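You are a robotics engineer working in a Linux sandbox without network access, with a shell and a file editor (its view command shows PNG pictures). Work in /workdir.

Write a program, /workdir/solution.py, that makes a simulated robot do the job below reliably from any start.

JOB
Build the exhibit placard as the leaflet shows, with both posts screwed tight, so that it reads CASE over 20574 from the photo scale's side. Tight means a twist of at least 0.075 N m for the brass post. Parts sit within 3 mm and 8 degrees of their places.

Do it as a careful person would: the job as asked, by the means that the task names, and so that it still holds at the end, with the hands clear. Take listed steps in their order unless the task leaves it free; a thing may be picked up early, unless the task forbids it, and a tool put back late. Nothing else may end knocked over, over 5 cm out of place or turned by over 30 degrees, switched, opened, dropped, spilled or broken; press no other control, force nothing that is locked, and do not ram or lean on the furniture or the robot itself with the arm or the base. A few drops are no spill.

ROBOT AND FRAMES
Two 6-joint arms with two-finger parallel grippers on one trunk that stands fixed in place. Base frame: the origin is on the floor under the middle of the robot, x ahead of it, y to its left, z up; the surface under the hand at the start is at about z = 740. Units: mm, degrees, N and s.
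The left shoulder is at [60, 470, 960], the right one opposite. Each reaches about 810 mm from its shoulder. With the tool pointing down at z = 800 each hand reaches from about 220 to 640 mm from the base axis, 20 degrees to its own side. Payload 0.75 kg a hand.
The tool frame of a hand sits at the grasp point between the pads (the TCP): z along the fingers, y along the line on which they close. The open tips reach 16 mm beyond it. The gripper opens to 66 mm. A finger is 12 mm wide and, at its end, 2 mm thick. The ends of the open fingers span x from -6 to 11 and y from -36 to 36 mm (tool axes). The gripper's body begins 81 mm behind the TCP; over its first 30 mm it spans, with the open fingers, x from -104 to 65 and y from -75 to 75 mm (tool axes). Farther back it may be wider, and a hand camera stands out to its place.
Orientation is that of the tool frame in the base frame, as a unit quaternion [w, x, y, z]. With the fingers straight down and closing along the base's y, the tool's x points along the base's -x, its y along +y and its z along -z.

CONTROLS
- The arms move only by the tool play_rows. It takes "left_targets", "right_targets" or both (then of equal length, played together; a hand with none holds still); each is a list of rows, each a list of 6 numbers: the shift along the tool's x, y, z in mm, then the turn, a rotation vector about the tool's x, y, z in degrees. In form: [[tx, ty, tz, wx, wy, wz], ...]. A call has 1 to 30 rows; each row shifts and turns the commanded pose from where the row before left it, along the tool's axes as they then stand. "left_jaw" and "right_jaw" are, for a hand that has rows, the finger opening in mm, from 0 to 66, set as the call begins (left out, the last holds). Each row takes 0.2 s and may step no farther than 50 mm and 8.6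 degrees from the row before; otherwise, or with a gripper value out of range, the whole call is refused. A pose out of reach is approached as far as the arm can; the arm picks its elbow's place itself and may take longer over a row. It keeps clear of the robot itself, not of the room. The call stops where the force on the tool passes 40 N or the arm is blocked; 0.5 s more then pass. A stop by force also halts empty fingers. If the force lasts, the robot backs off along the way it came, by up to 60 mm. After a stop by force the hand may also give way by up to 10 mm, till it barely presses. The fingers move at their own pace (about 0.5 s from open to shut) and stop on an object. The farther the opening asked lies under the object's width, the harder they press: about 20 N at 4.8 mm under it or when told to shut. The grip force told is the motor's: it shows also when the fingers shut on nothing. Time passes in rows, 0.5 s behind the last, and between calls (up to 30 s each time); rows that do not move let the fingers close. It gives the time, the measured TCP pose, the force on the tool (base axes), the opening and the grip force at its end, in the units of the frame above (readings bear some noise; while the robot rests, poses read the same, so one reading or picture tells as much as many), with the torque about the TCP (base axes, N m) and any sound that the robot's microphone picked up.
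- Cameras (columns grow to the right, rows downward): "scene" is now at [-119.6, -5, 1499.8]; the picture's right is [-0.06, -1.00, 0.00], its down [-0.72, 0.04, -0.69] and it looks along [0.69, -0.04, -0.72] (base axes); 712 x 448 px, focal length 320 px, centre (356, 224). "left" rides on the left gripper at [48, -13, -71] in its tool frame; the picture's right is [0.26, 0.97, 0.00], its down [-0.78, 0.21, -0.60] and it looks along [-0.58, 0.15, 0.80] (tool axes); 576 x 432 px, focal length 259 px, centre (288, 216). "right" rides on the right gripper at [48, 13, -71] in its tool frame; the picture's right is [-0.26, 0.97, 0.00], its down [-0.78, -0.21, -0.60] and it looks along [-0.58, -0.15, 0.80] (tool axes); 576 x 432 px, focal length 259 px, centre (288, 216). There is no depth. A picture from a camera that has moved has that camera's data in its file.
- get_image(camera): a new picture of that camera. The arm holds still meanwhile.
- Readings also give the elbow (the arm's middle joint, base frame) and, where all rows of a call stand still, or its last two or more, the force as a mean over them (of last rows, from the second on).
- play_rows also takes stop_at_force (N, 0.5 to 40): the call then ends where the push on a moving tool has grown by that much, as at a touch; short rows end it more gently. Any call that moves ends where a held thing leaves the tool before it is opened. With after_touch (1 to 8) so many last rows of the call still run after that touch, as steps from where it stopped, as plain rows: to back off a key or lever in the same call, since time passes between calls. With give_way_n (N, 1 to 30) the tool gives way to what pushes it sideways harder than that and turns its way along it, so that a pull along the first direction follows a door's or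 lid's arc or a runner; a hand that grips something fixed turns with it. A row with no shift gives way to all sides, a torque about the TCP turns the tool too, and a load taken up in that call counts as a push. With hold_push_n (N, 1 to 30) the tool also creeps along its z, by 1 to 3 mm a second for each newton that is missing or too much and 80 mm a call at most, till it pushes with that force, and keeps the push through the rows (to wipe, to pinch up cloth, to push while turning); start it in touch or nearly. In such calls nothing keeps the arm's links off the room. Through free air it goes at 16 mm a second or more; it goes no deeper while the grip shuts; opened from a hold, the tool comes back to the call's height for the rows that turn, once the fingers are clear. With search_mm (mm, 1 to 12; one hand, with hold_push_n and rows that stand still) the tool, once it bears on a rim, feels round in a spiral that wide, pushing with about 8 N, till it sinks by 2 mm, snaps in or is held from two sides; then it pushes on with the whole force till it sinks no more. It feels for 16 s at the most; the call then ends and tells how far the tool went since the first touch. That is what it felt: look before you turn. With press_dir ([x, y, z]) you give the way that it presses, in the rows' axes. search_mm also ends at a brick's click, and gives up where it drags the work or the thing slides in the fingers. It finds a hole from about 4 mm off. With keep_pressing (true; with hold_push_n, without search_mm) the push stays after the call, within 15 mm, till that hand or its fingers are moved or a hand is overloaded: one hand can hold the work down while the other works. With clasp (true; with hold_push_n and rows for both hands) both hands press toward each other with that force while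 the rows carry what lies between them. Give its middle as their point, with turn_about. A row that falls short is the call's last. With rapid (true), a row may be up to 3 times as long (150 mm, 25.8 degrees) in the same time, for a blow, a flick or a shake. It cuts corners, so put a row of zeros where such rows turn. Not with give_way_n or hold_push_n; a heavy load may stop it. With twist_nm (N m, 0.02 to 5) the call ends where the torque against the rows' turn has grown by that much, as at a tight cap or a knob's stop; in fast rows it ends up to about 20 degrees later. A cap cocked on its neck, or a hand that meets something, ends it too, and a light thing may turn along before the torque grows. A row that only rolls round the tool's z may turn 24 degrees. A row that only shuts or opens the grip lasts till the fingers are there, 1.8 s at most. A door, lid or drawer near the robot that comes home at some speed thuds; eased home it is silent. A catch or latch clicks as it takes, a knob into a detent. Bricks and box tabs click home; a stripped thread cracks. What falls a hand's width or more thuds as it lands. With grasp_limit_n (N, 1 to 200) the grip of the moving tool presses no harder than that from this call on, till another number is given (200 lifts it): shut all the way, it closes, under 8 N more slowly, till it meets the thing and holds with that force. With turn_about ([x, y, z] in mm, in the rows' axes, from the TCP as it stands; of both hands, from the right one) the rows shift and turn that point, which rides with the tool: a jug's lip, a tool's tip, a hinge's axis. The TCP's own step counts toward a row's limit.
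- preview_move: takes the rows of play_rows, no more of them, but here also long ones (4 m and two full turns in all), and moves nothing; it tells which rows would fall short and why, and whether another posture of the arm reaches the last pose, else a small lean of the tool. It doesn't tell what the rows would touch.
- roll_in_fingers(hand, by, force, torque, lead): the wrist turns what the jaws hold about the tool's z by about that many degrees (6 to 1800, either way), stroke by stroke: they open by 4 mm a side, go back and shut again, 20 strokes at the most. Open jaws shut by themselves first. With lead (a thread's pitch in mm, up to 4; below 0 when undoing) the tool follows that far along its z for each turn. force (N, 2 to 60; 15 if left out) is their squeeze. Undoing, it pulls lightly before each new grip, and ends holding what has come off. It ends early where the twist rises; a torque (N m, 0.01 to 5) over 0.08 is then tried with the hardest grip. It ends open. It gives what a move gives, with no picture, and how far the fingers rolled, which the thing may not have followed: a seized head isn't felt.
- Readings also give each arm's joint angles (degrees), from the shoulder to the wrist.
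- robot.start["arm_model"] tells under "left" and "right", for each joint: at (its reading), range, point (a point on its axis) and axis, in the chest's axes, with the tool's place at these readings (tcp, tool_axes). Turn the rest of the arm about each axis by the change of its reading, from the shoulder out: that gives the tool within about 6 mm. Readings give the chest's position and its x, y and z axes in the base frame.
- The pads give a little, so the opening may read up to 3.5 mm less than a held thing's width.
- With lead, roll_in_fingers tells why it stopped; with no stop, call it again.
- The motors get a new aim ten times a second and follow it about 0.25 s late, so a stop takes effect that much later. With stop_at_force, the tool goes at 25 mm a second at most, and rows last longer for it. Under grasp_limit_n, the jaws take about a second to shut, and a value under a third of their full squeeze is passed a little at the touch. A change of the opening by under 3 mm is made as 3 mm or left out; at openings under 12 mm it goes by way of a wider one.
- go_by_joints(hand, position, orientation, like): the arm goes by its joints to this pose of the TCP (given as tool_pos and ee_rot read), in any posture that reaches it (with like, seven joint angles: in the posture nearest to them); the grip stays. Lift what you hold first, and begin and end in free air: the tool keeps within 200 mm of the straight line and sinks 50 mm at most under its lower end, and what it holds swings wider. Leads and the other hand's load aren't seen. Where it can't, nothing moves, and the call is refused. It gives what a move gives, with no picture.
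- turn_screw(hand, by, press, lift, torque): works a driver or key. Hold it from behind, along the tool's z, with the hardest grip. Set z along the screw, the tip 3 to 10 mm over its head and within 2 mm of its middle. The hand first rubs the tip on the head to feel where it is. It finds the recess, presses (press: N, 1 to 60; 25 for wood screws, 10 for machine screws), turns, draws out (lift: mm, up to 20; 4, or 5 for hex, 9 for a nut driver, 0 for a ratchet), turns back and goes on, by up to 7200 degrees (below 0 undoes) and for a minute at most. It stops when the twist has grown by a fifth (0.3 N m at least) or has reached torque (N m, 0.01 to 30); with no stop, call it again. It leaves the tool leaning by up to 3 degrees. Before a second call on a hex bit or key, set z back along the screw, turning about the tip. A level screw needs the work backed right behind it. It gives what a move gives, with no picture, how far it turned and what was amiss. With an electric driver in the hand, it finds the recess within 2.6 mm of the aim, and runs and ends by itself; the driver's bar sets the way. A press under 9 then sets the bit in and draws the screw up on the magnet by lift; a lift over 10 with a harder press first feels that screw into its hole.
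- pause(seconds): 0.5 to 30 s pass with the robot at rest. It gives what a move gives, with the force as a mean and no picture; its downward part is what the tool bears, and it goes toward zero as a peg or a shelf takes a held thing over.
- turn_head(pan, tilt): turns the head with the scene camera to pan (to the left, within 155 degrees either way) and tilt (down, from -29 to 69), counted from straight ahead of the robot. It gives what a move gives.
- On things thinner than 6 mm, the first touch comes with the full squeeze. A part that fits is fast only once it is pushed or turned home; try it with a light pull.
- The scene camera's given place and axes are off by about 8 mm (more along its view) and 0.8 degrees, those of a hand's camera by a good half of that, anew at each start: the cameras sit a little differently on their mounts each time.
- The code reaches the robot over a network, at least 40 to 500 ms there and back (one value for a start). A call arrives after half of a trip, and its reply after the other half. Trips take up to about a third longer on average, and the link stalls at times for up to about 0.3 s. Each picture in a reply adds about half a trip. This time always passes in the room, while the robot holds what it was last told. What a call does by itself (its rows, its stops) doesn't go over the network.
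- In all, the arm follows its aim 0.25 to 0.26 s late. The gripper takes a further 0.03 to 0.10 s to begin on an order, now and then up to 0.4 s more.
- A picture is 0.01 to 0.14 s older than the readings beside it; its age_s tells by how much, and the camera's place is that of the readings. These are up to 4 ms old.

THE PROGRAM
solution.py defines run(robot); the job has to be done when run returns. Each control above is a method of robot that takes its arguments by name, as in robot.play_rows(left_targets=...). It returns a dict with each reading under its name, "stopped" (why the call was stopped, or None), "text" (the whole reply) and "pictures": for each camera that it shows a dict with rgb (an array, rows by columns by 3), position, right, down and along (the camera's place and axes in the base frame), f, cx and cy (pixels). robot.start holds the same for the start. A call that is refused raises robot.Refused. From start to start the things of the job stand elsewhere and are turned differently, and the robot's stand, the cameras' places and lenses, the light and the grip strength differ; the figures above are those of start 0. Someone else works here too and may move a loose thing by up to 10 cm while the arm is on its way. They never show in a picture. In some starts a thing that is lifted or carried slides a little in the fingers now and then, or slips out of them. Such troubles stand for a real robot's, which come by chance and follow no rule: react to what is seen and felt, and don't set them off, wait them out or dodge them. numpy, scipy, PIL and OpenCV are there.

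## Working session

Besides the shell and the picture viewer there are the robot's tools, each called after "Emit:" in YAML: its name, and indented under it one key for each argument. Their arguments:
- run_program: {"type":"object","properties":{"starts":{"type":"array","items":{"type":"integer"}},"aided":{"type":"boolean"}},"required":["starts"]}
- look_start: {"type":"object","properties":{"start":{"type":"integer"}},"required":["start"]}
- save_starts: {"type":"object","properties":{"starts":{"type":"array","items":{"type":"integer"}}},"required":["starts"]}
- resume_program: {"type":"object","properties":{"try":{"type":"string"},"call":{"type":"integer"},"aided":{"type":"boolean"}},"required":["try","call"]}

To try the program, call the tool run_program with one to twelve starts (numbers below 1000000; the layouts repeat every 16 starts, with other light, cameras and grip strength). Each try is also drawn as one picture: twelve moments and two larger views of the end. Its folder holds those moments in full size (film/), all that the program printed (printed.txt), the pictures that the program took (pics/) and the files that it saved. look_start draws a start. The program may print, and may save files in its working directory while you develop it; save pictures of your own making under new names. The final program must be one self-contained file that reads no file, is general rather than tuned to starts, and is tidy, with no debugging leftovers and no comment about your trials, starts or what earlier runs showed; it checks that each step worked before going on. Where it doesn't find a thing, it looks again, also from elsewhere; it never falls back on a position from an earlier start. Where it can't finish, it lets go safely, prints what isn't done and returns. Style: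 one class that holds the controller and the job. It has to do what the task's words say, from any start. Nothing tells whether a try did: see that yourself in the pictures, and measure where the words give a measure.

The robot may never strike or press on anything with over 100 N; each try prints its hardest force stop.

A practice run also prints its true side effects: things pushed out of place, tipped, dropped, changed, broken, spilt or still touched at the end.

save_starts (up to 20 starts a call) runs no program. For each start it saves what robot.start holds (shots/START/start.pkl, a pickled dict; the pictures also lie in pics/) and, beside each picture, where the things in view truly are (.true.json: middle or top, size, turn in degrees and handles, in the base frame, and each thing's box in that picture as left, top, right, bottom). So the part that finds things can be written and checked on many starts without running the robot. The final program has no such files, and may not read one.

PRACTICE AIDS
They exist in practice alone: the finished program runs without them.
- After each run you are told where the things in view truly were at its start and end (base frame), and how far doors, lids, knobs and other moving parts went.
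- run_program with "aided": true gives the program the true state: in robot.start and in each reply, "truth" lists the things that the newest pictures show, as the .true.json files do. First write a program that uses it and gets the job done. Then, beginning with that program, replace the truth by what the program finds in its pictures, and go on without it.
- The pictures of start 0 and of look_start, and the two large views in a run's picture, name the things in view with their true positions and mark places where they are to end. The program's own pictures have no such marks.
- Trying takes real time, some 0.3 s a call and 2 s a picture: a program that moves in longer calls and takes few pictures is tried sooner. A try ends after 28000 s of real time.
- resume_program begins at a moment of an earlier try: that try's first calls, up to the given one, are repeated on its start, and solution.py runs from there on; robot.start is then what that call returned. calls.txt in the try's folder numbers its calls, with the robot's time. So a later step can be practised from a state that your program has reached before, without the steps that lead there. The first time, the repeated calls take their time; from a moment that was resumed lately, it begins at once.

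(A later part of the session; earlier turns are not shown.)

```bash
cd /workdir; ls; ls dev runs; cat dev/xlib.py; cat dev/util.py
```

```text
dev
pics
runs
shots
solution.py
start0
v
dev:
a3.py
base1.py
base2.py
e1.py
e2.py
e3.py
fing0.py
fing1.py
fits1.pkl
fits2.pkl
kin.pkl
kin1.py
kin2.py
kin3.py
sheet.py
util.py
vis0.py
xlib.py

runs:
002_start1
003_start0
004_start0
005_start0
005_start12
005_start3
005_start6
006_start0
006_start3
007_start3
import numpy as np, time, pickle
from scipy.spatial.transform import Rotation as Rot
def q2R(q): return Rot.from_quat([q[1],q[2],q[3],q[0]]).as_matrix()
def R2q(R):
    q=Rot.from_matrix(R).as_quat(); return [float(q[3]),float(q[0]),float(q[1]),float(q[2])]
DOWN=np.diag([-1.,1,-1])
def rx(a): return Rot.from_euler('x',a,degrees=True).as_matrix()
def rz(a): return Rot.from_euler('z',a,degrees=True).as_matrix()
def ry(a): return Rot.from_euler('y',a,degrees=True).as_matrix()
SH={'left':np.array([60.,470,960]),'right':np.array([60.,-470,960])}
def ik(h,p,R):
    w=np.array(p,float)-200*R[:,2]-SH[h]
    d=np.linalg.norm(w); r=np.hypot(w[0],w[1]); az=np.degrees(np.arctan2(w[1],w[0]))
    a,b=305.94,300.
    if d>a+b-.1: return None,d
    bend=np.degrees(np.arccos((d*d-a*a-b*b)/(2*a*b)))
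    up=np.degrees(np.arctan2(r,w[2]))-np.degrees(np.arccos((a*a+d*d-b*b)/(2*a*d)))
    j2=up-11.31; j4=bend+11.31
    F=rz(az)@ry(j2+j4-90)
    M=F.T@R@np.array([[0,0,-1],[0,1,0],[1,0,0]]).T.T
    z=F.T@R[:,2]
    j6=np.degrees(np.arccos(np.clip(z[0],-1,1))); j5=np.degrees(np.arctan2(z[1],-z[2]))
    N=(rx(j5)@ry(j6)).T@F.T@R
    j7=np.degrees(np.arctan2(N[2,1],N[1,1]))
    s=1 if h=='right' else -1
    return np.array([s*az,j2,0,j4,s*j5,j6,s*j7]),d
class X:
    def __init__(s,robot):
        s.robot=robot; s.r=robot.start; s.log=[]
        s.cmd={h:s.pose(h) for h in SH}
    def pose(s,h): return np.array(s.r[h+'_tool_pos']),q2R(s.r[h+'_ee_rot'])
    def call(s,name,**a):
        r=getattr(s.robot,name)(**a)
        if 'left_tool_pos' in r: s.r=r
        s.log.append((name,a,r)); return r
    def save(s): pickle.dump((s.robot.start,s.log),open('log.pkl','wb'))
    def show(s,h,tag=''):
        p,R=s.pose(h); c,Rc=s.cmd[h]; r=s.r
        extra=[l for l in r['text'].split('\n') if not any(l.startswith(k) for k in ('clock','left_','right_','chest','head','left joints','right joints'))]
        print(tag,'t',r['clock'],h,'p',p,'err',np.round(p-c,1),'rot',np.round(Rot.from_matrix(R@Rc.T).as_rotvec(degrees=True),1),'F',r[h+'_force'],'gap',r[h+'_finger_gap'],r[h+'_grasp_force'],r['stopped'] or '',extra or '')
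    def rows(s,h,p,R,step=40,ang=8):
        p0,R0=s.cmd[h]; p=np.array(p,float)
        rv=Rot.from_matrix(R0.T@R).as_rotvec(degrees=True)
        n=int(max(1,np.ceil(np.linalg.norm(p-p0)/step),np.ceil(np.linalg.norm(rv)/ang)))
        rows=[];Rc=R0
        for i in range(n):
            rows.append([float(x) for x in list(Rc.T@(p-p0)/n)+list(rv/n)])
            Rc=Rc@Rot.from_rotvec(rv/n,degrees=True).as_matrix()
        return rows
    def move(s,h,p,R=None,jaw=None,step=40,hold=0,tag='',**kw):
        if R is None: R=s.cmd[h][1]
        j,d=ik(h,p,R)
        if j is None: print('UNREACH',h,p,d); return None
        a={h+'_targets':s.rows(h,p,R,step)+[[0.]*6]*hold}
        if jaw is not None: a[h+'_jaw']=jaw
        r=s.call('play_rows',**a,**kw)
        s.cmd[h]=(np.array(p,float),R)
        s.show(h,tag)
        return r
    def goto(s,h,p,R):
        r=s.call('go_by_joints',hand=h,position=[float(x) for x in p],orientation=R2q(R))
        s.cmd[h]=(np.array(p,float),R); s.show(h,'goto'); return r
    def pic(s,c):
        r=s.call('get_image',camera=c); return r
def fk(h,q):
    s=1 if h=='right' else -1
    q1,q2,q4,q5,q6,q7=q
    R2=rz(s*q1)@ry(q2); R3=R2@ry(q4-90); R6=R3@rx(s*q5)@ry(q6)@rx(s*q7)
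    return SH[h]+R2@[60,0,300]+R3@[300,0,0]+R6@[200,0,0],R6@np.array([[0,0,1],[0,1,0],[-1,0,0]])
def ik6(h,p,R): return ik(h,p,R)[0][[0,1,3,4,5,6]]
def jplay(x,h,qs,**kw):
    rows=[]; p0,R0=x.cmd[h]
    for q in qs:
        p,R=fk(h,q); rows.append([float(v) for v in list(R0.T@(p-p0))+list(Rot.from_matrix(R0.T@R).as_rotvec(degrees=True))]); p0,R0=p,R
    r=x.call('play_rows',**{h+'_targets':rows},**kw); x.cmd[h]=(p0,R0); r['qc']=np.array(q); return r
import sys,pickle,glob,numpy as np,cv2
sys.path.insert(0,'/workdir/dev')
from xlib import *
def pics(run):
    st,log=pickle.load(open(f'/workdir/runs/{run}/log.pkl','rb'))
    out=[]; last=st
    for name,a,r in log:
        if 'left_tool_pos' in r: last=r
        if name=='get_image':
            p=dict(r['pictures'][a['camera']]); p['cam']=a['camera']; p['r']=last; out.append(p)
    return out
def camT(p):
    T=np.eye(4); T[:3,:3]=Rot.from_matrix(np.array([p['right'],p['down'],p['along']]).T).as_matrix(); T[:3,3]=p['position']; return T
def proj(T,p,P):
    q=(np.atleast_2d(P)-T[:3,3])@T[:3,:3]
    return np.c_[p['cx']-.5+p['f']*q[:,0]/q[:,2],p['cy']-.5+p['f']*q[:,1]/q[:,2]]
def zoom(p,box,k,out,grid=10):
    x0,y0,x1,y1=box
    im=cv2.resize(p['rgb'][y0:y1,x0:x1,::-1],None,fx=k,fy=k,interpolation=cv2.INTER_CUBIC)
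    for x in range((x0//grid+1)*grid,x1,grid):
        X=int((x-x0+.5)*k); cv2.line(im,(X,0),(X,6),(0,255,0)); 
        if x%(2*grid)==0: cv2.putText(im,str(x),(X-10,18),0,.35,(0,255,0))
    for y in range((y0//grid+1)*grid,y1,grid):
        Y=int((y-y0+.5)*k); cv2.line(im,(0,Y),(6,Y),(0,255,0))
        if y%(2*grid)==0: cv2.putText(im,str(y),(8,Y+4),0,.35,(0,255,0))
    if out: cv2.imwrite(out,im)
    return im
def rect(p,T,O,ex,ey,xr,yr,k,grid=10):
    xs=np.arange(xr[0],xr[1],1/k); ys=np.arange(yr[1],yr[0],-1/k)
    X,Y=np.meshgrid(xs,ys)
    P=np.array(O)+X.reshape(-1,1)*np.array(ex)+Y.reshape(-1,1)*np.array(ey)
    uv=proj(T,p,P).astype(np.float32).reshape(X.shape+(2,))
    im=cv2.remap(np.ascontiguousarray(p['rgb'][:,:,::-1]),uv[...,0],uv[...,1],cv2.INTER_CUBIC)
    if grid:
      for x in range(int(np.ceil(xr[0]/grid))*grid,int(xr[1]),grid):
        Xp=int(round((x-xr[0])*k)); cv2.putText(im,str(x),(Xp-10,12),0,.33,(0,255,0))
        for y in range(int(np.ceil(yr[0]/grid))*grid,int(yr[1]),grid):
            Yp=int(round((yr[1]-y)*k)); cv2.circle(im,(Xp,Yp),1,(0,255,0),-1)
            cv2.putText(im,str(y),(0,Yp+4),0,.33,(0,255,0))
    return im
```

```bash
cd /workdir; cat dev/vis0.py; cat dev/base1.py; cat dev/fing0.py dev/fing1.py
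```

```text
import numpy as np, cv2
from scipy.spatial.transform import Rotation as Rot
def pose(R=np.eye(3),t=(0,0,0)):
    T=np.eye(4); T[:3,:3]=R; T[:3,3]=t; return T
def inv(T): return pose(T[:3,:3].T,-T[:3,:3].T@T[:3,3])
def apply(T,P): return np.asarray(P,float)@T[:3,:3].T+T[:3,3]
def twist(v): return pose(Rot.from_rotvec(v[3:],degrees=True).as_matrix(),v[:3])
def untwist(T): return np.r_[T[:3,3],Rot.from_matrix(T[:3,:3]).as_rotvec(degrees=True)]
BLUE,DARK,BRASS,WHITE,YELLOW=range(5)
TINT=np.array([[-1,0,1],[-.3,-.4,-.4],[.7,.3,-1],[0,.3,.7],[0,1,-1]],np.float32)
def pix(pic,Q): return Q[...,:2]/np.maximum(Q[...,2:],1e-3)*pic['f']+[pic['cx']-.5,pic['cy']-.5]
def seg(a,b,out,kind,step=2.5,trim=1.):
    a,b=np.array(a,float),np.array(b,float); L=np.linalg.norm(b-a); t=(b-a)/L
    s=np.linspace(trim,L-trim,max(2,int(L/step)))[:,None]
    return np.c_[a+s*t,np.tile(np.r_[t,out,kind],(len(s),1))]
def box_outline(lo,hi,eye,kind,step=2.5):
    b=np.array([lo,hi],float); seen=np.array([eye<b[0],eye>b[1]]); out=[]
    for k in range(3):
        i,j=(k+1)%3,(k+2)%3
        for u in (0,1):
            for v in (0,1):
                if seen[u,i]!=seen[v,j]:
                    p=np.zeros(3); p[i]=b[u,i]; p[j]=b[v,j]; q=p.copy(); p[k]=b[0,k]; q[k]=b[1,k]
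                    o=np.zeros(3); o[i]=2*u-1; o[j]=2*v-1
                    out.append(seg(p,q,o,kind,step))
    return np.vstack(out) if out else np.zeros((0,10))
def rect_edges(c,w,d,kind,step=2.5):
    x,y,z=c; k=[(-1,-1),(1,-1),(1,1),(-1,1)]; o=[(0,-1,0),(1,0,0),(0,1,0),(-1,0,0)]
    return np.vstack([seg((x+k[i][0]*w/2,y+k[i][1]*d/2,z),(x+k[i-3][0]*w/2,y+k[i-3][1]*d/2,z),o[i],kind,step) for i in range(4)])
def ring(c,r,kind,n=16):
    a=np.arange(n)*2*np.pi/n; o=np.c_[np.cos(a),np.sin(a),0*a]
    return np.c_[np.array(c)+r*o,-o[:,1],o[:,0],0*a,o,0*a+kind]
def sample(img,uv):
    sh=uv.shape[:-1]; m=uv.reshape(sh[0],-1,2).astype(np.float32)
    return cv2.remap(img,m[...,0],m[...,1],cv2.INTER_LINEAR,borderMode=cv2.BORDER_REPLICATE).reshape(sh+img.shape[2:])
def view(pic,T,E):
    Q=apply(T,E[:,:3]); uv=pix(pic,Q)
    t=pix(pic,Q+E[:,3:6]@T[:3,:3].T*.1)-uv; t/=np.linalg.norm(t,axis=1,keepdims=True)+1e-9
    n=np.c_[-t[:,1],t[:,0]]; o=pix(pic,Q+E[:,6:9]@T[:3,:3].T*.1)-uv
    n*=np.sign((n*o).sum(1))[:,None]
    h,w=pic['img'].shape[:2]
    ok=(Q[:,2]>15)&(uv[:,0]>3)&(uv[:,0]<w-4)&(uv[:,1]>3)&(uv[:,1]<h-4)
    ok&=sample(pic['free'],uv[:,None])[:,0]>.5
    return Q,uv,n,ok
def find_edges(pic,uv,n,kind,L):
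    s=np.arange(-L-1.5,L+1.51,.5); t=np.c_[-n[:,1],n[:,0]]
    g=uv[:,None,None]+s[None,:,None,None]*n[:,None,None]+np.array([-1.,0,1])[None,None,:,None]*t[:,None,None]
    c=sample(pic['img'],g).mean(2)
    f=np.einsum('nsc,nc->ns',c,TINT[kind])
    d=f[:,:-4]-f[:,4:]; s=s[2:-2]
    lum=c.mean(2); rel=d/(.5*(lum[:,:-4]+lum[:,4:])+15)
    peak=(d[:,1:-1]>=d[:,:-2])&(d[:,1:-1]>d[:,2:])
    sc=np.where(peak,np.minimum(rel[:,1:-1],.3+.1*rel[:,1:-1]),0)*np.exp(-.5*(s[1:-1]/L)**2)
    k=sc.argmax(1)+1; i=np.arange(len(k))
    a,b,c=d[i,k-1],d[i,k],d[i,k+1]
    off=s[k]+.25*(a-c)/np.minimum(a-2*b+c,-1e-6)
    good=(sc[i,k-1]>0)&(rel[i,k]>.07)
    return np.where(good,off,0),good*np.minimum(rel[i,k]/.25,1)
def coarse(pic,T,E,R):
    Q,uv,n,ok=view(pic,T,E)
    if ok.sum()<10: return T
    keep=np.flatnonzero(ok); keep=keep[::max(1,len(keep)//250)]
    uv,n,kind=uv[keep],n[keep],E[keep,9].astype(int)
    sm=cv2.GaussianBlur(pic['img'],(0,0),1.5); lum=sm.mean(2,keepdims=True)+15
    gx=cv2.Sobel(sm,cv2.CV_32F,1,0)/4/lum*pic['free'][...,None]; gy=cv2.Sobel(sm,cv2.CV_32F,0,1)/4/lum*pic['free'][...,None]
    G=np.stack([gx@TINT.T,gy@TINT.T],-1); h,w=lum.shape[:2]
    r=np.arange(-R,R+1,2); S=np.stack(np.meshgrid(r,r),-1).reshape(-1,2); c=uv.mean(0); best=(-1,)
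    for a in np.arange(-4.5,4.6,1.5):
      for z in (.96,1,1.04):
        M=z*Rot.from_euler('z',a,degrees=True).as_matrix()[:2,:2]
        p=np.round((uv-c)@M.T+c).astype(int)[:,None]+S
        g=G[np.clip(p[...,1],0,h-1),np.clip(p[...,0],0,w-1),kind[:,None]]
        sc=np.clip(-(g*n[:,None]).sum(2),0,.12).sum(0)
        k=sc.argmax()
        if sc[k]>best[0]: best=(sc[k],(uv-c)@M.T+c+S[k])
    tgt=best[1]; P=E[keep,:3]
    from scipy.optimize import least_squares
    o=least_squares(lambda v:np.r_[(pix(pic,apply(twist(v)@T,P))-tgt).ravel()/np.sqrt(len(P))/.5,v/[10,10,10,4,4,4]],np.zeros(6))
    return twist(o.x)@T
def track(pic,T,model,Ls=(8,5,3,2,2),sig=(10,10,10,4,4,4),R=0):
    T0=T.copy(); W=np.diag(1/np.array(sig,float)**2)
    if R: T=coarse(pic,T,model(inv(T)[:3,3]),R)
    for L in Ls:
        E=model(inv(T)[:3,3]); Q,uv,n,ok=view(pic,T,E)
        if ok.sum()<8: return None
        E,uv,n=E[ok],uv[ok],n[ok]
        off,w=find_edges(pic,uv,n,E[:,9].astype(int),L); tgt=uv+off[:,None]*n
        for it in range(4):
            Q=apply(T,E[:,:3]); r=((tgt-pix(pic,Q))*n).sum(1)
            g=np.c_[n,-(n*Q[:,:2]).sum(1)/Q[:,2]]*pic['f']/Q[:,2:]
            J=np.c_[g,np.radians(np.cross(Q,g))]
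            c=L*(.6,.4,.25,.2)[it]; ww=w/(1+(r/c)**2)**2
            H=J.T@(J*ww[:,None])+W
            T=twist(np.linalg.solve(H,J.T@(ww*r)-W@untwist(T@inv(T0))))@T
    inl=(w>0)&(abs(r)<1)
    return dict(T=T,H=H,E=E,tgt=tgt,n=n,w=w,r=r,inl=inl,frac=inl.mean(),rms=np.sqrt(np.mean(r[inl]**2)) if inl.any() else 9)
def draw(pic,fit,k=1,im=None):
    if im is None: im=cv2.resize(pic['rgb'][:,:,::-1],None,fx=k,fy=k)
    uv=(pix(pic,apply(fit['T'],fit['E'][:,:3]))+.5)*k-.5
    for u,i in zip(uv,fit['inl']): cv2.circle(im,tuple(np.round(u*8).astype(int).tolist()),5,(0,255,0) if i else (0,0,255),-1,cv2.LINE_AA,3)
    return im
from fing0 import *
from vis0 import *
import json
ME={(0,'left'):[-2.34,-2.9,5.96,-0.39,0.3,-0.28],(0,'right'):[-1.57,1.54,3.43,0.34,-0.13,0.09],(3,'left'):[5.37,4.42,-0.55,0,-0.58,-0.52],(3,'right'):[-2.11,-0.18,-3.41,0.03,-0.11,0.62],(6,'left'):[5.66,0.85,-8.71,-0.35,-0.33,-0.18],(6,'right'):[-7.85,-3.02,10.96,-0.12,0.21,0.28],(12,'left'):[0.18,-5.89,-7.33,-0.04,0.44,-0.57],(12,'right'):[5.86,-0.86,0.57,-0.11,0.08,0.28]}
FING=np.array([[9.22,.42,20.06],[-.51,.05,18.31],[16.68,19.55,-20],[-20.1,5.47,-35]])
def mtrue(s,h):
    T=mount(h); e=np.array(ME[s,h]); T[:3,3]+=e[:3]; T[:3,:3]=dT(e)[:3,:3]@T[:3,:3]; return T
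def prep(p,M,gap):
    p['img']=p['rgb'].astype(np.float32); m=np.ones(p['rgb'].shape[:2],np.uint8)
    for sd in (-1,1):
        Q=FING+[0,gap/2,0]; Q[:,1]*=sd; u=pix(p,apply(inv(M),Q))
        poly=[u[0],u[1],u[1]+(u[3]-u[1])*5,[288+sd*2000,2000],u[0]+(u[2]-u[0])*8]
        cv2.fillPoly(m,[np.array(poly,np.int32)],0)
    p['free']=cv2.erode(m,np.ones((9,9),np.uint8)).astype(np.float32)
G0=dict(H=24.,pitch=48.,sy=20.,sw=42.,sd=14.,hx=138.,hy=20.,hr=3.7,fx=104.,fy=-29.,fd=16.,fb=3.,fh=4.,kx=138.,ky=-35.,kr=4.,kh=1.)
def base_model(G):
    H=G['H']
    flat=[rect_edges((G['pitch']*i,G['sy'],H),G['sw'],G['sd'],DARK) for i in range(-2,3)]
    for s in (-1,1):
        flat+=[ring((s*G['hx'],G['hy'],H),G['hr'],DARK,12),ring((s*G['kx'],G['ky'],H+G['kh']),G['kr'],BRASS,12)]
    flat=np.vstack(flat)
    def model(eye):
        out=[flat,box_outline((-160,-55,0),(160,55,H),eye,BLUE)]
        x,y0,y1,b=G['fx'],G['fy']-G['fd'],G['fy']+G['fd'],G['fb']
        for lo,hi,ax in [((-x,y0),(x,y0+b),0),((-x,y1-b),(x,y1),0),((-x,y0),(-x+b,y1),1),((x-b,y0),(x,y1),1)]:
            e=box_outline(lo+(H,),hi+(H+G['fh'],),eye,BRASS,2.5001)
            c=(lo[ax]+hi[ax])/2; half=(101,13)[ax]-4
            n=80 if ax==0 else 8
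            e=e[abs(e[:,3+ax])>.5]
            for o in np.unique(e[:,6:9],axis=0):
                r=np.tile(e[(e[:,6:9]==o).all(1)][0],(n,1)); r[:,ax]=c+np.linspace(-half,half,n); out.append(r)
        return np.vstack(out)
    return model
def load():
    D=[]
    for s in (0,3,6,12):
        B=[t for t in json.load(open(f'shots/{s}/pics/000_scene.true.json'))['things'] if t['name']=='placard base'][0]
        TB=pose(rz(B['yaw']),B['centre'][:2]+[740])
        P=pics(f'005_start{s}')
        for h,i0 in (('left',7),('right',35)):
            for i in range(i0,i0+22):
                p=P[i]; M=mtrue(s,h); prep(p,M,p['r'][h+'_finger_gap'])
                tool=camT(p)@inv(mount(h))
                D.append(dict(s=s,h=h,i=i,p=p,tool=tool,M=M,TB=TB))
    return D
if __name__=='__main__':
    D=load(); m=base_model(G0); ims=[]
    import time; t=time.time()
    for d in D:
        d['fit']=track(d['p'],inv(d['tool']@d['M'])@d['TB'],m,R=36)
        f=d['fit']
        if f and d['s']==0 and d['i']%4==0: ims.append(draw(d['p'],f))
    print(time.time()-t,[ (round(d['fit']['frac'],1) if d['fit'] else 0) for d in D].__repr__().replace('np.float64','').replace('(','').replace(')',''))
    pickle.dump([d['fit'] for d in D],open('dev/fits1.pkl','wb'))
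    cv2.imwrite('v/a.png',np.vstack([np.hstack(ims[i:i+3]) for i in (0,3,6)]))
import sys; sys.path.insert(0,'dev')
from util import *
from scipy.optimize import least_squares
from scipy.ndimage import map_coordinates
def mount(h):
    s=1 if h=='right' else -1
    T=np.eye(4); T[:3,:3]=Rot.from_matrix(np.array([[-.2561*s,.9667,0],[-.7758,-.2055*s,-.5966],[-.5767,-.1528*s,.8026]]).T).as_matrix(); T[:3,3]=[48.1,12.7*s,-70.7]; return T
def dT(v):
    T=np.eye(4); T[:3,:3]=Rot.from_rotvec(v[3:],degrees=True).as_matrix(); T[:3,3]=v[:3]; return T
def edge_pts(g,a,b,L=5,t0=.08,t1=.92):
    d=b-a; n=np.array([-d[1],d[0]])/np.linalg.norm(d)
    ts=np.linspace(t0,t1,max(6,int(np.linalg.norm(d)/4))); s=np.arange(-L,L+.01,.25)
    out=[]
    for t in ts:
        c=a+t*d
        if not(8<c[0]<568 and 8<c[1]<424): continue
        pr=map_coordinates(g,[c[1]+s*n[1],c[0]+s*n[0]],order=1)
        lo,hi=pr[:4].mean(),pr[-4:].mean()
        if abs(hi-lo)<50: continue
        f=(pr-lo)/(hi-lo); k=np.argmin(abs(f-.5)); 
        if k<2 or k>len(s)-3: continue
        o=s[k]+(.5-f[k])/((f[k+1]-f[k-1])/.5)
        out.append(c+o*n)
    return np.array(out)
from fing0 import *

data=[]
for s in (0,3,6,12):
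    P=pics(f'005_start{s}')
    for h,i0 in (('left',1),('right',29)):
        for i in range(i0,i0+4):
            p=P[i]; g=p['rgb'].astype(float).mean(2)
            m=(cv2.GaussianBlur(g,(0,0),1)<.55*np.percentile(g,80)).astype(np.uint8)
            n,lab,st,_=cv2.connectedComponentsWithStats(m)
            big=sorted(np.argsort(-st[1:,4])[:2]+1,key=lambda k:st[k,0])
            for side,k in zip((-1,1),big):
                v=np.argwhere(lab==k)[:,::-1]
                A=v[np.argmin(v[:,1]+side*.6*v[:,0])]
                data.append(dict(s=s,h=h,gap=p['r'][h+'_finger_gap'],side=side,p=p,g=g,A=A,E=None))
keys=sorted({(d['s'],d['h']) for d in data})
def uv(x,d):
    A=x[0:3];B=x[3:6];C=np.r_[x[6:8],-20];D=np.r_[x[8:10],-35]
    k=keys.index((d['s'],d['h'])); T=mount(d['h']); e=x[10+6*k:16+6*k]; T[:3,3]+=e[:3]; T[:3,:3]=dT(e)[:3,:3]@T[:3,:3]
    Q=np.array([A,B,C,D])+[0,d['gap']/2,0]; Q[:,1]*=d['side']
    return proj(T,d['p'],Q)
pri=lambda x:(x[10:].reshape(-1,6)/[2.5,2.5,2.5,.3,.3,.3]).ravel()
x0=np.r_[9,0,18,0,0,17,18,19,-20,5,np.zeros(6*len(keys))]
x=least_squares(lambda x:np.r_[np.concatenate([uv(x,d)[0]-d['A'] for d in data]),pri(x),.01*(x-x0)[:10]],x0,loss='soft_l1').x
print(np.round(x[:3],2))
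x[3:6]=x[:3]+[-9.5,-.4,-1.5]; x[6:10]=[16,20,-8,0]
def res(x,ret=False):
    out=[]
    for d in data:
        u=uv(x,d)
        for (i,j),E in zip(((0,2),(0,1),(1,3)),d['E']):
            if len(E)==0: continue
            t=u[j]-u[i]; n=np.array([-t[1],t[0]])/np.linalg.norm(t); out.append((E-u[i])@n)
    r=np.concatenate(out)
    if ret: return r
    return np.r_[r/.3,pri(x)]
for L in (20,12,6,4,4):
    for d in data:
        u=uv(x,d); g=d['g']
        d['E']=[edge_pts(g,u[0],u[2],L,.05,.6),edge_pts(g,u[0],u[1],min(L,8),.25,.7),edge_pts(g,u[1],u[3],min(L,12),.1,.9)]
    x=least_squares(res,x,loss='soft_l1',max_nfev=30).x
    r=res(x,True); print(np.round(x[:10],2),len(r),np.std(r),np.median(abs(r)))
for k,e in zip(keys,x[10:].reshape(-1,6)): print(k,np.round(e,2))
ims=[]
for i in (0,6,8,14):
    im=cv2.resize(data[i]['p']['rgb'][:,:,::-1],None,fx=1.5,fy=1.5)
    for d in data[i:i+2]:
        u=((uv(x,d)+.5)*1.5-.5)
        cv2.polylines(im,[np.round(u[[2,0,1,3]]*16).astype(np.int32)],False,(0,255,0),1,cv2.LINE_AA,4)
    ims.append(im[150:,100:760])
cv2.imwrite('v/a.png',np.vstack([np.hstack(ims[:2]),np.hstack(ims[2:])]))
```

View /workdir/start0/pics/000_scene.png

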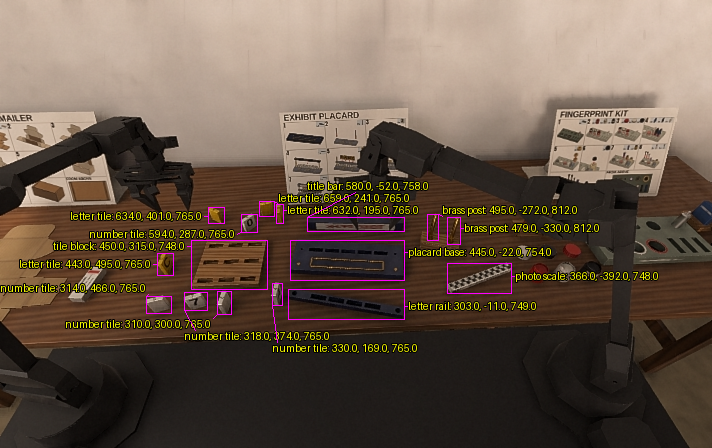

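```bash
cd /workdir; cat dev/sheet.py; ls runs/004_start0 runs/004_start0/pics | head -80; cat shots/0/pics/000_scene.true.json | head -c 2500; python3 dev/sheet.py runs/004_start0 0 12 v/a.png 4 0.7
```

```text
import sys,glob
from PIL import Image, ImageDraw
def sheet(files,out,cols=3,rot=True,scale=1.0):
    ims=[Image.open(f).convert('RGB') for f in files]
    w=int(max(i.width for i in ims)*scale); h=int(max(i.height for i in ims)*scale)
    W=Image.new('RGB',(w*min(cols,len(ims)),h*((len(ims)+cols-1)//cols)))
    for k,(f,i) in enumerate(zip(files,ims)):
        if rot and 'scene' not in f: i=i.rotate(180)
        if scale!=1: i=i.resize((int(i.width*scale),int(i.height*scale)),Image.BICUBIC)
        ImageDraw.Draw(i).text((3,3),f.split('/')[-1][:-4],fill=(0,255,0))
        W.paste(i,((k%cols)*w,(k//cols)*h))
    W.save(out)
if __name__=='__main__':
    d=sys.argv[1]; fs=sorted(glob.glob(d+'/pics/*.png'),key=lambda f:int(f.split('/')[-1].split('_')[0]))
    a,b=int(sys.argv[2]),int(sys.argv[3])
    sheet(fs[a:b],sys.argv[4] if len(sys.argv)>4 else 'v/a.png',int(sys.argv[5]) if len(sys.argv)>5 else 3,scale=float(sys.argv[6]) if len(sys.argv)>6 else 1)
runs/004_start0:
calls.txt
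film
film.png
log.pkl
pics
printed.txt
solution.py

runs/004_start0/pics:
000_left.json
000_left.png
000_right.json
000_right.png
000_scene.json
000_scene.png
043_right.json
043_right.png
045_right.json
045_right.png
047_right.json
047_right.png
050_right.json
050_right.png
051_right.json
051_right.png
052_right.json
052_right.png
055_right.json
055_right.png
057_right.json
057_right.png
060_right.json
060_right.png
062_right.json
062_right.png
064_right.json
064_right.png
066_right.json
066_right.png
069_right.json
069_right.png
071_right.json
071_right.png
073_right.json
073_right.png
076_right.json
076_right.png
078_right.json
078_right.png
082_left.json
082_left.png
084_left.json
084_left.png
086_left.json
086_left.png
088_left.json
088_left.png
091_left.json
091_left.png
093_left.json
093_left.png
095_left.json
095_left.png
{"time_s": 0.0, "things": [{"name": "placard base", "centre": [445.0, -22.0, 754.0], "size": [320.0, 110.0, 29.0], "yaw": -96.0, "tilt": 0, "foot_top_z": [740.0, 769.0], "box": [290, 240, 404, 280]}, {"name": "number tile", "centre": [310.0, 300.0, 765.0], "size": [40.0, 12.0, 50.0], "yaw": 176.0, "tilt": 0, "foot_top_z": [740.0, 790.0], "box": [217, 291, 231, 314]}, {"name": "number tile", "centre": [594.0, 287.0, 765.0], "size": [40.0, 12.0, 50.0], "yaw": -42.0, "tilt": 0, "foot_top_z": [740.0, 790.0], "box": [241, 214, 257, 232]}, {"name": "number tile", "centre": [314.0, 466.0, 765.0], "size": [40.0, 12.0, 50.0], "yaw": 105.0, "tilt": 0, "foot_top_z": [740.0, 790.0], "box": [146, 296, 171, 313]}, {"name": "number tile", "centre": [318.0, 374.0, 765.0], "size": [40.0, 12.0, 50.0], "yaw": -73.0, "tilt": 0, "foot_top_z": [740.0, 790.0], "box": [184, 292, 207, 310]}, {"name": "number tile", "centre": [330.0, 169.0, 765.0], "size": [40.0, 12.0, 50.0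], "yaw": -6.0, "tilt": 0, "foot_top_z": [740.0, 790.0], "box": [272, 283, 282, 305]}, {"name": "letter tile", "centre": [443.0, 495.0, 765.0], "size": [40.0, 12.0, 50.0], "yaw": 0.0, "tilt": 0, "foot_top_z": [740.0, 790.0], "box": [157, 253, 173, 275]}, {"name": "letter tile", "centre": [634.0, 401.0, 765.0], "size": [40.0, 12.0, 50.0], "yaw": 60.0, "tilt": 0, "foot_top_z": [740.0, 790.0], "box": [208, 207, 224, 223]}, {"name": "letter tile", "centre": [659.0, 241.0, 765.0], "size": [40.0, 12.0, 50.0], "yaw": 106.0, "tilt": 0, "foot_top_z": [740.0, 790.0], "box": [259, 201, 274, 216]}, {"name": "letter tile", "centre": [632.0, 195.0, 765.0], "size": [40.0, 12.0, 50.0], "yaw": -178.0, "tilt": 0, "foot_top_z": [740.0, 790.0], "box": [276, 204, 283, 223]}, {"name": "letter rail", "centre": [303.0, -11.0, 749.0], "size": [304.0, 24.0, 18.0], "yaw": -103.0, "tilt": 0, "foot_top_z": [740.0, 758.0], "box": [288, 289, 404, 319]}, {"name": "title bar", "centre": [580.0, -52.0, 758.0], "size": [304.0, 22.0, 36.0], "yaw": -94.0, "tilt": 0, "foot_top_z": [740.0, 776.0], "box": [307, 217, 404, 231]}, {"name": "photo scale", "centre": [366.0, -392.0, 748.0], "size": [200.0, 24.0, 16.0], "yaw": 109.0, "tilt": 0, "foot_top_z": [740.0, 756.0], "box": [447, 263, 511, 293]}, {"name": "brass post", "centre": [495.0, -272.0, 812.0], "size": [16.0, 16.0, 132.0], "yaw": -105.0, "tilt": 2, "foot_top_z": [746.0, 878.0], "box": [427, 214, 438, 240]}, {"name": "brass post", "centre": [479.0, -330.0, 812.0], "size": [16.0, 16.0, 132.0], "y
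```

```bash
cd /workdir; cat dev/kin3.py; cat dev/e3.py; cat dev/e2.py
```

```text
src=open('dev/kin2.py').read(); exec(src[:src.index('keys=sorted')])
for s in (0,3,6,12):
    st,log=pickle.load(open(f'runs/005_start{s}/log.pkl','rb')); hist=[st]; k=0; dq={}
    for name,a,r in log:
        if 'left_tool_pos' in r: hist.append(r)
        if name=='get_image':
            h=a['camera']
            if h!='scene': dq[k]=(np.array(hist[-1][h+'_joint angles'])-np.array(hist[-2][h+'_joint angles']))[[0,1,3,4,5,6]]
            k+=1
    for o in O:
        if o['s']==s: o['dq']=dq[o['i']]
O=[o for o in O if np.linalg.norm(o['e'][:3])<25]; print(len(O))
keys=sorted({(o['s'],o['h']) for o in O}); starts=[0,3,6,12]
def skew(v): return np.array([[0,-v[2],v[1]],[v[2],0,-v[0]],[-v[1],v[0],0]])
def fit(parts,sp=.5,sr=.12):
    rows=[];ys=[];raw=[]
    for o in O:
        k=keys.index((o['s'],o['h'])); t=o['tool']; R=t[:3,:3]; cols=[]
        def per(B): 
            Z=np.zeros((6,B.shape[1]*8)); Z[:,k*B.shape[1]:(k+1)*B.shape[1]]=B; return Z
        Rt=np.block([[R,np.zeros((3,3))],[np.zeros((3,3)),R]])
        cols.append(Rt[:,[0,2,4]]*[5,5,1])
        Z=np.zeros((6,12)); i=starts.index(o['s']); Z[0,3*i]=Z[1,3*i+1]=.3; Z[:3,3*i+2]=np.radians(np.cross([0,0,1],t[:3,3]-o['TB'][:3,3]))*.3; Z[5,3*i+2]=.3; cols.append(Z)
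        cols.append(per(o['J']*1.5))
        if 'tau' in parts: cols.append(o['J']*o['tau']*.5)
        if 'dir' in parts: cols.append(o['J']*np.tanh(o['dq'])*.5)
        if 'sgn' in parts: cols.append(o['J']*np.tanh(o['tau']/.1))
        if 'tool' in parts: cols.append(per(Rt*[.5,.5,.5,.2,.2,.2]))
        if 'world' in parts: cols.append(per(np.diag([3,3,3,1,1,1.])))
        if 'shift' in parts: cols.append(per(np.diag([4,4,4,0,0,0.])))
        if 'tilt' in parts: cols.append(per(np.r_[np.radians(-skew(t[:3,3]-SH[o['h']])),np.eye(3)]))
        if 'gain' in parts: cols.append(per(o['J']*(np.array(o['q'])[[0,1,3,4,5,6]]-[55,30,75,0,60,0])*.01))
        cam=t@o['M']; Rc=cam[:3,:3]
        B=np.block([[Rc,np.radians(-skew(t[:3,3]-cam[:3,3]))@Rc],[np.zeros((3,3)),Rc]])
        C=B@np.linalg.inv(o['H'])@B.T*1.5**2+np.diag([sp]*3+[sr]*3)**2
        Lw=np.linalg.inv(np.linalg.cholesky(C))
        A=np.hstack(cols); rows.append(Lw@A); ys.append(Lw@o['e']); raw.append((A,o['e']))
    A=np.vstack(rows); y=np.concatenate(ys); W=np.ones(len(y))
    for it in range(4):
        Hh=A.T@(A*W[:,None])+np.eye(A.shape[1]); x=np.linalg.solve(Hh,A.T@(W*y)); r=y-A@x; W=1/(1+(r/3)**2)
    rr=np.array([e-A@x for A,e in raw])
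    print(parts,'chi',(1.48*np.median(abs(r))).round(2),'ev',((W*r*r).sum()+x@x+np.linalg.slogdet(Hh)[1]).round(),'res',1.48*np.median(abs(rr),0),'gauge',x[:3]*[5,5,1],np.sqrt(np.diag(np.linalg.inv(Hh)))[:3]*[5,5,1]); return x
fit([]); x=fit(['dir']); print(x[63:]*.5)
for p in (['tau'],['sgn'],['tool'],['world'],['shift'],['tilt'],['gain'],['tilt','shift'],['world','gain'],['world','tool']): x=fit(['dir']+p)
x=fit(['dir','world']); print(x[15:63].reshape(8,6)*1.5); print(x[63:69]*.5); print(x[69:].reshape(8,6)*[3,3,3,1,1,1])
def run(robot):
    x=X(robot); x.show=lambda *a:None
    rng=np.random.default_rng(0)
    try:
        x.goto('right',[330,-480,1020],DOWN)
        h='left'
        for p,R in (([460,100,880],rx(-20)@rz(-90)@DOWN),([330,380,860],DOWN)):
            x.goto(h,p,R); q0=ik6(h,p,R)
            amp=np.array([1,1.5,1.5,2,2,2.])
            for t in list(np.arange(0,1,.125))+list(np.arange(1,-1,-.125))+list(np.arange(-1,.6,.125)):
                jplay(x,h,[q0+amp*t])['tag']='tri'
            for k in range(8):
                q=q0+rng.uniform(-1,1,size=6)*.9
                jplay(x,h,[q,q])['tag']='step'
                n=(6,10,16,24)[k%4]
                jplay(x,h,[q+np.array([.6,.9,.9,1,1,1])*(1-i/n)*(-1)**i for i in range(n)]+[q])['tag']=f'dith{n}'
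                jplay(x,h,[q]*3)['tag']='hold'
    finally:
        x.save()
def run(robot):
    x=X(robot)
    rng=np.random.default_rng(1)
    try:
        B=[t for t in robot.start['truth'] if t['name']=='placard base'][0]; c=np.array(B['centre'])
        park={'left':[330,480,1020],'right':[330,-480,1020]}
        for h in SH:
            x.move(h,park[h],DOWN)
        x.pic('scene')
        for h in SH:
            sg=1 if h=='left' else -1
            x.move(h,[480,sg*430,1130],ry(-75)@DOWN)
            for g in (66,52,40,26,12,0):
                x.move(h,x.cmd[h][0],jaw=g,hold=3); x.pic(h)
            x.move(h,[400,sg*300,980],DOWN,jaw=66)
            n=0
            while n<22:
                yaw=-sg*45+rng.uniform(-110,110); lean=rng.uniform(0,35); ld=rng.uniform(-40,40)-sg*45
                R=rz(ld)@ry(-lean)@rz(yaw-ld)@DOWN
                tgt=c+np.array([rng.uniform(-40,40),rng.uniform(-100,100),10])
                d=R@np.array([-.25,sg*.05,1]); d/=np.linalg.norm(d)
                p=tgt-d*rng.uniform(130,280)-R@np.array([48,-sg*13,-71])
                j,dd=ik(h,p,R)
                if j is None or dd>598 or p[2]<(845 if p[1]>-100 else 915) or abs(j[6])>160 or j[5]>120: continue
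                mid=(x.cmd[h][0]+p)/2; mid[2]=max(mid[2],930); mid[:2]=mid[:2]*.8+SH[h][:2]*.2
                Rm=x.cmd[h][1]@Rot.from_rotvec(Rot.from_matrix(x.cmd[h][1].T@R).as_rotvec()/2).as_matrix()
                x.move(h,mid,Rm); x.move(h,p,R,hold=2); x.pic(h); n+=1
            x.move(h,[400,sg*300,980],rz(-sg*45)@DOWN)
            x.move(h,park[h],DOWN)
    finally:
        x.save()
```

```bash
cd /workdir; python3 dev/sheet.py runs/004_start0 3 15 v/a.png 3 1;python3 dev/sheet.py runs/004_start0 15 28 v/b.png 3 0.9
```

```text
(no output)
```

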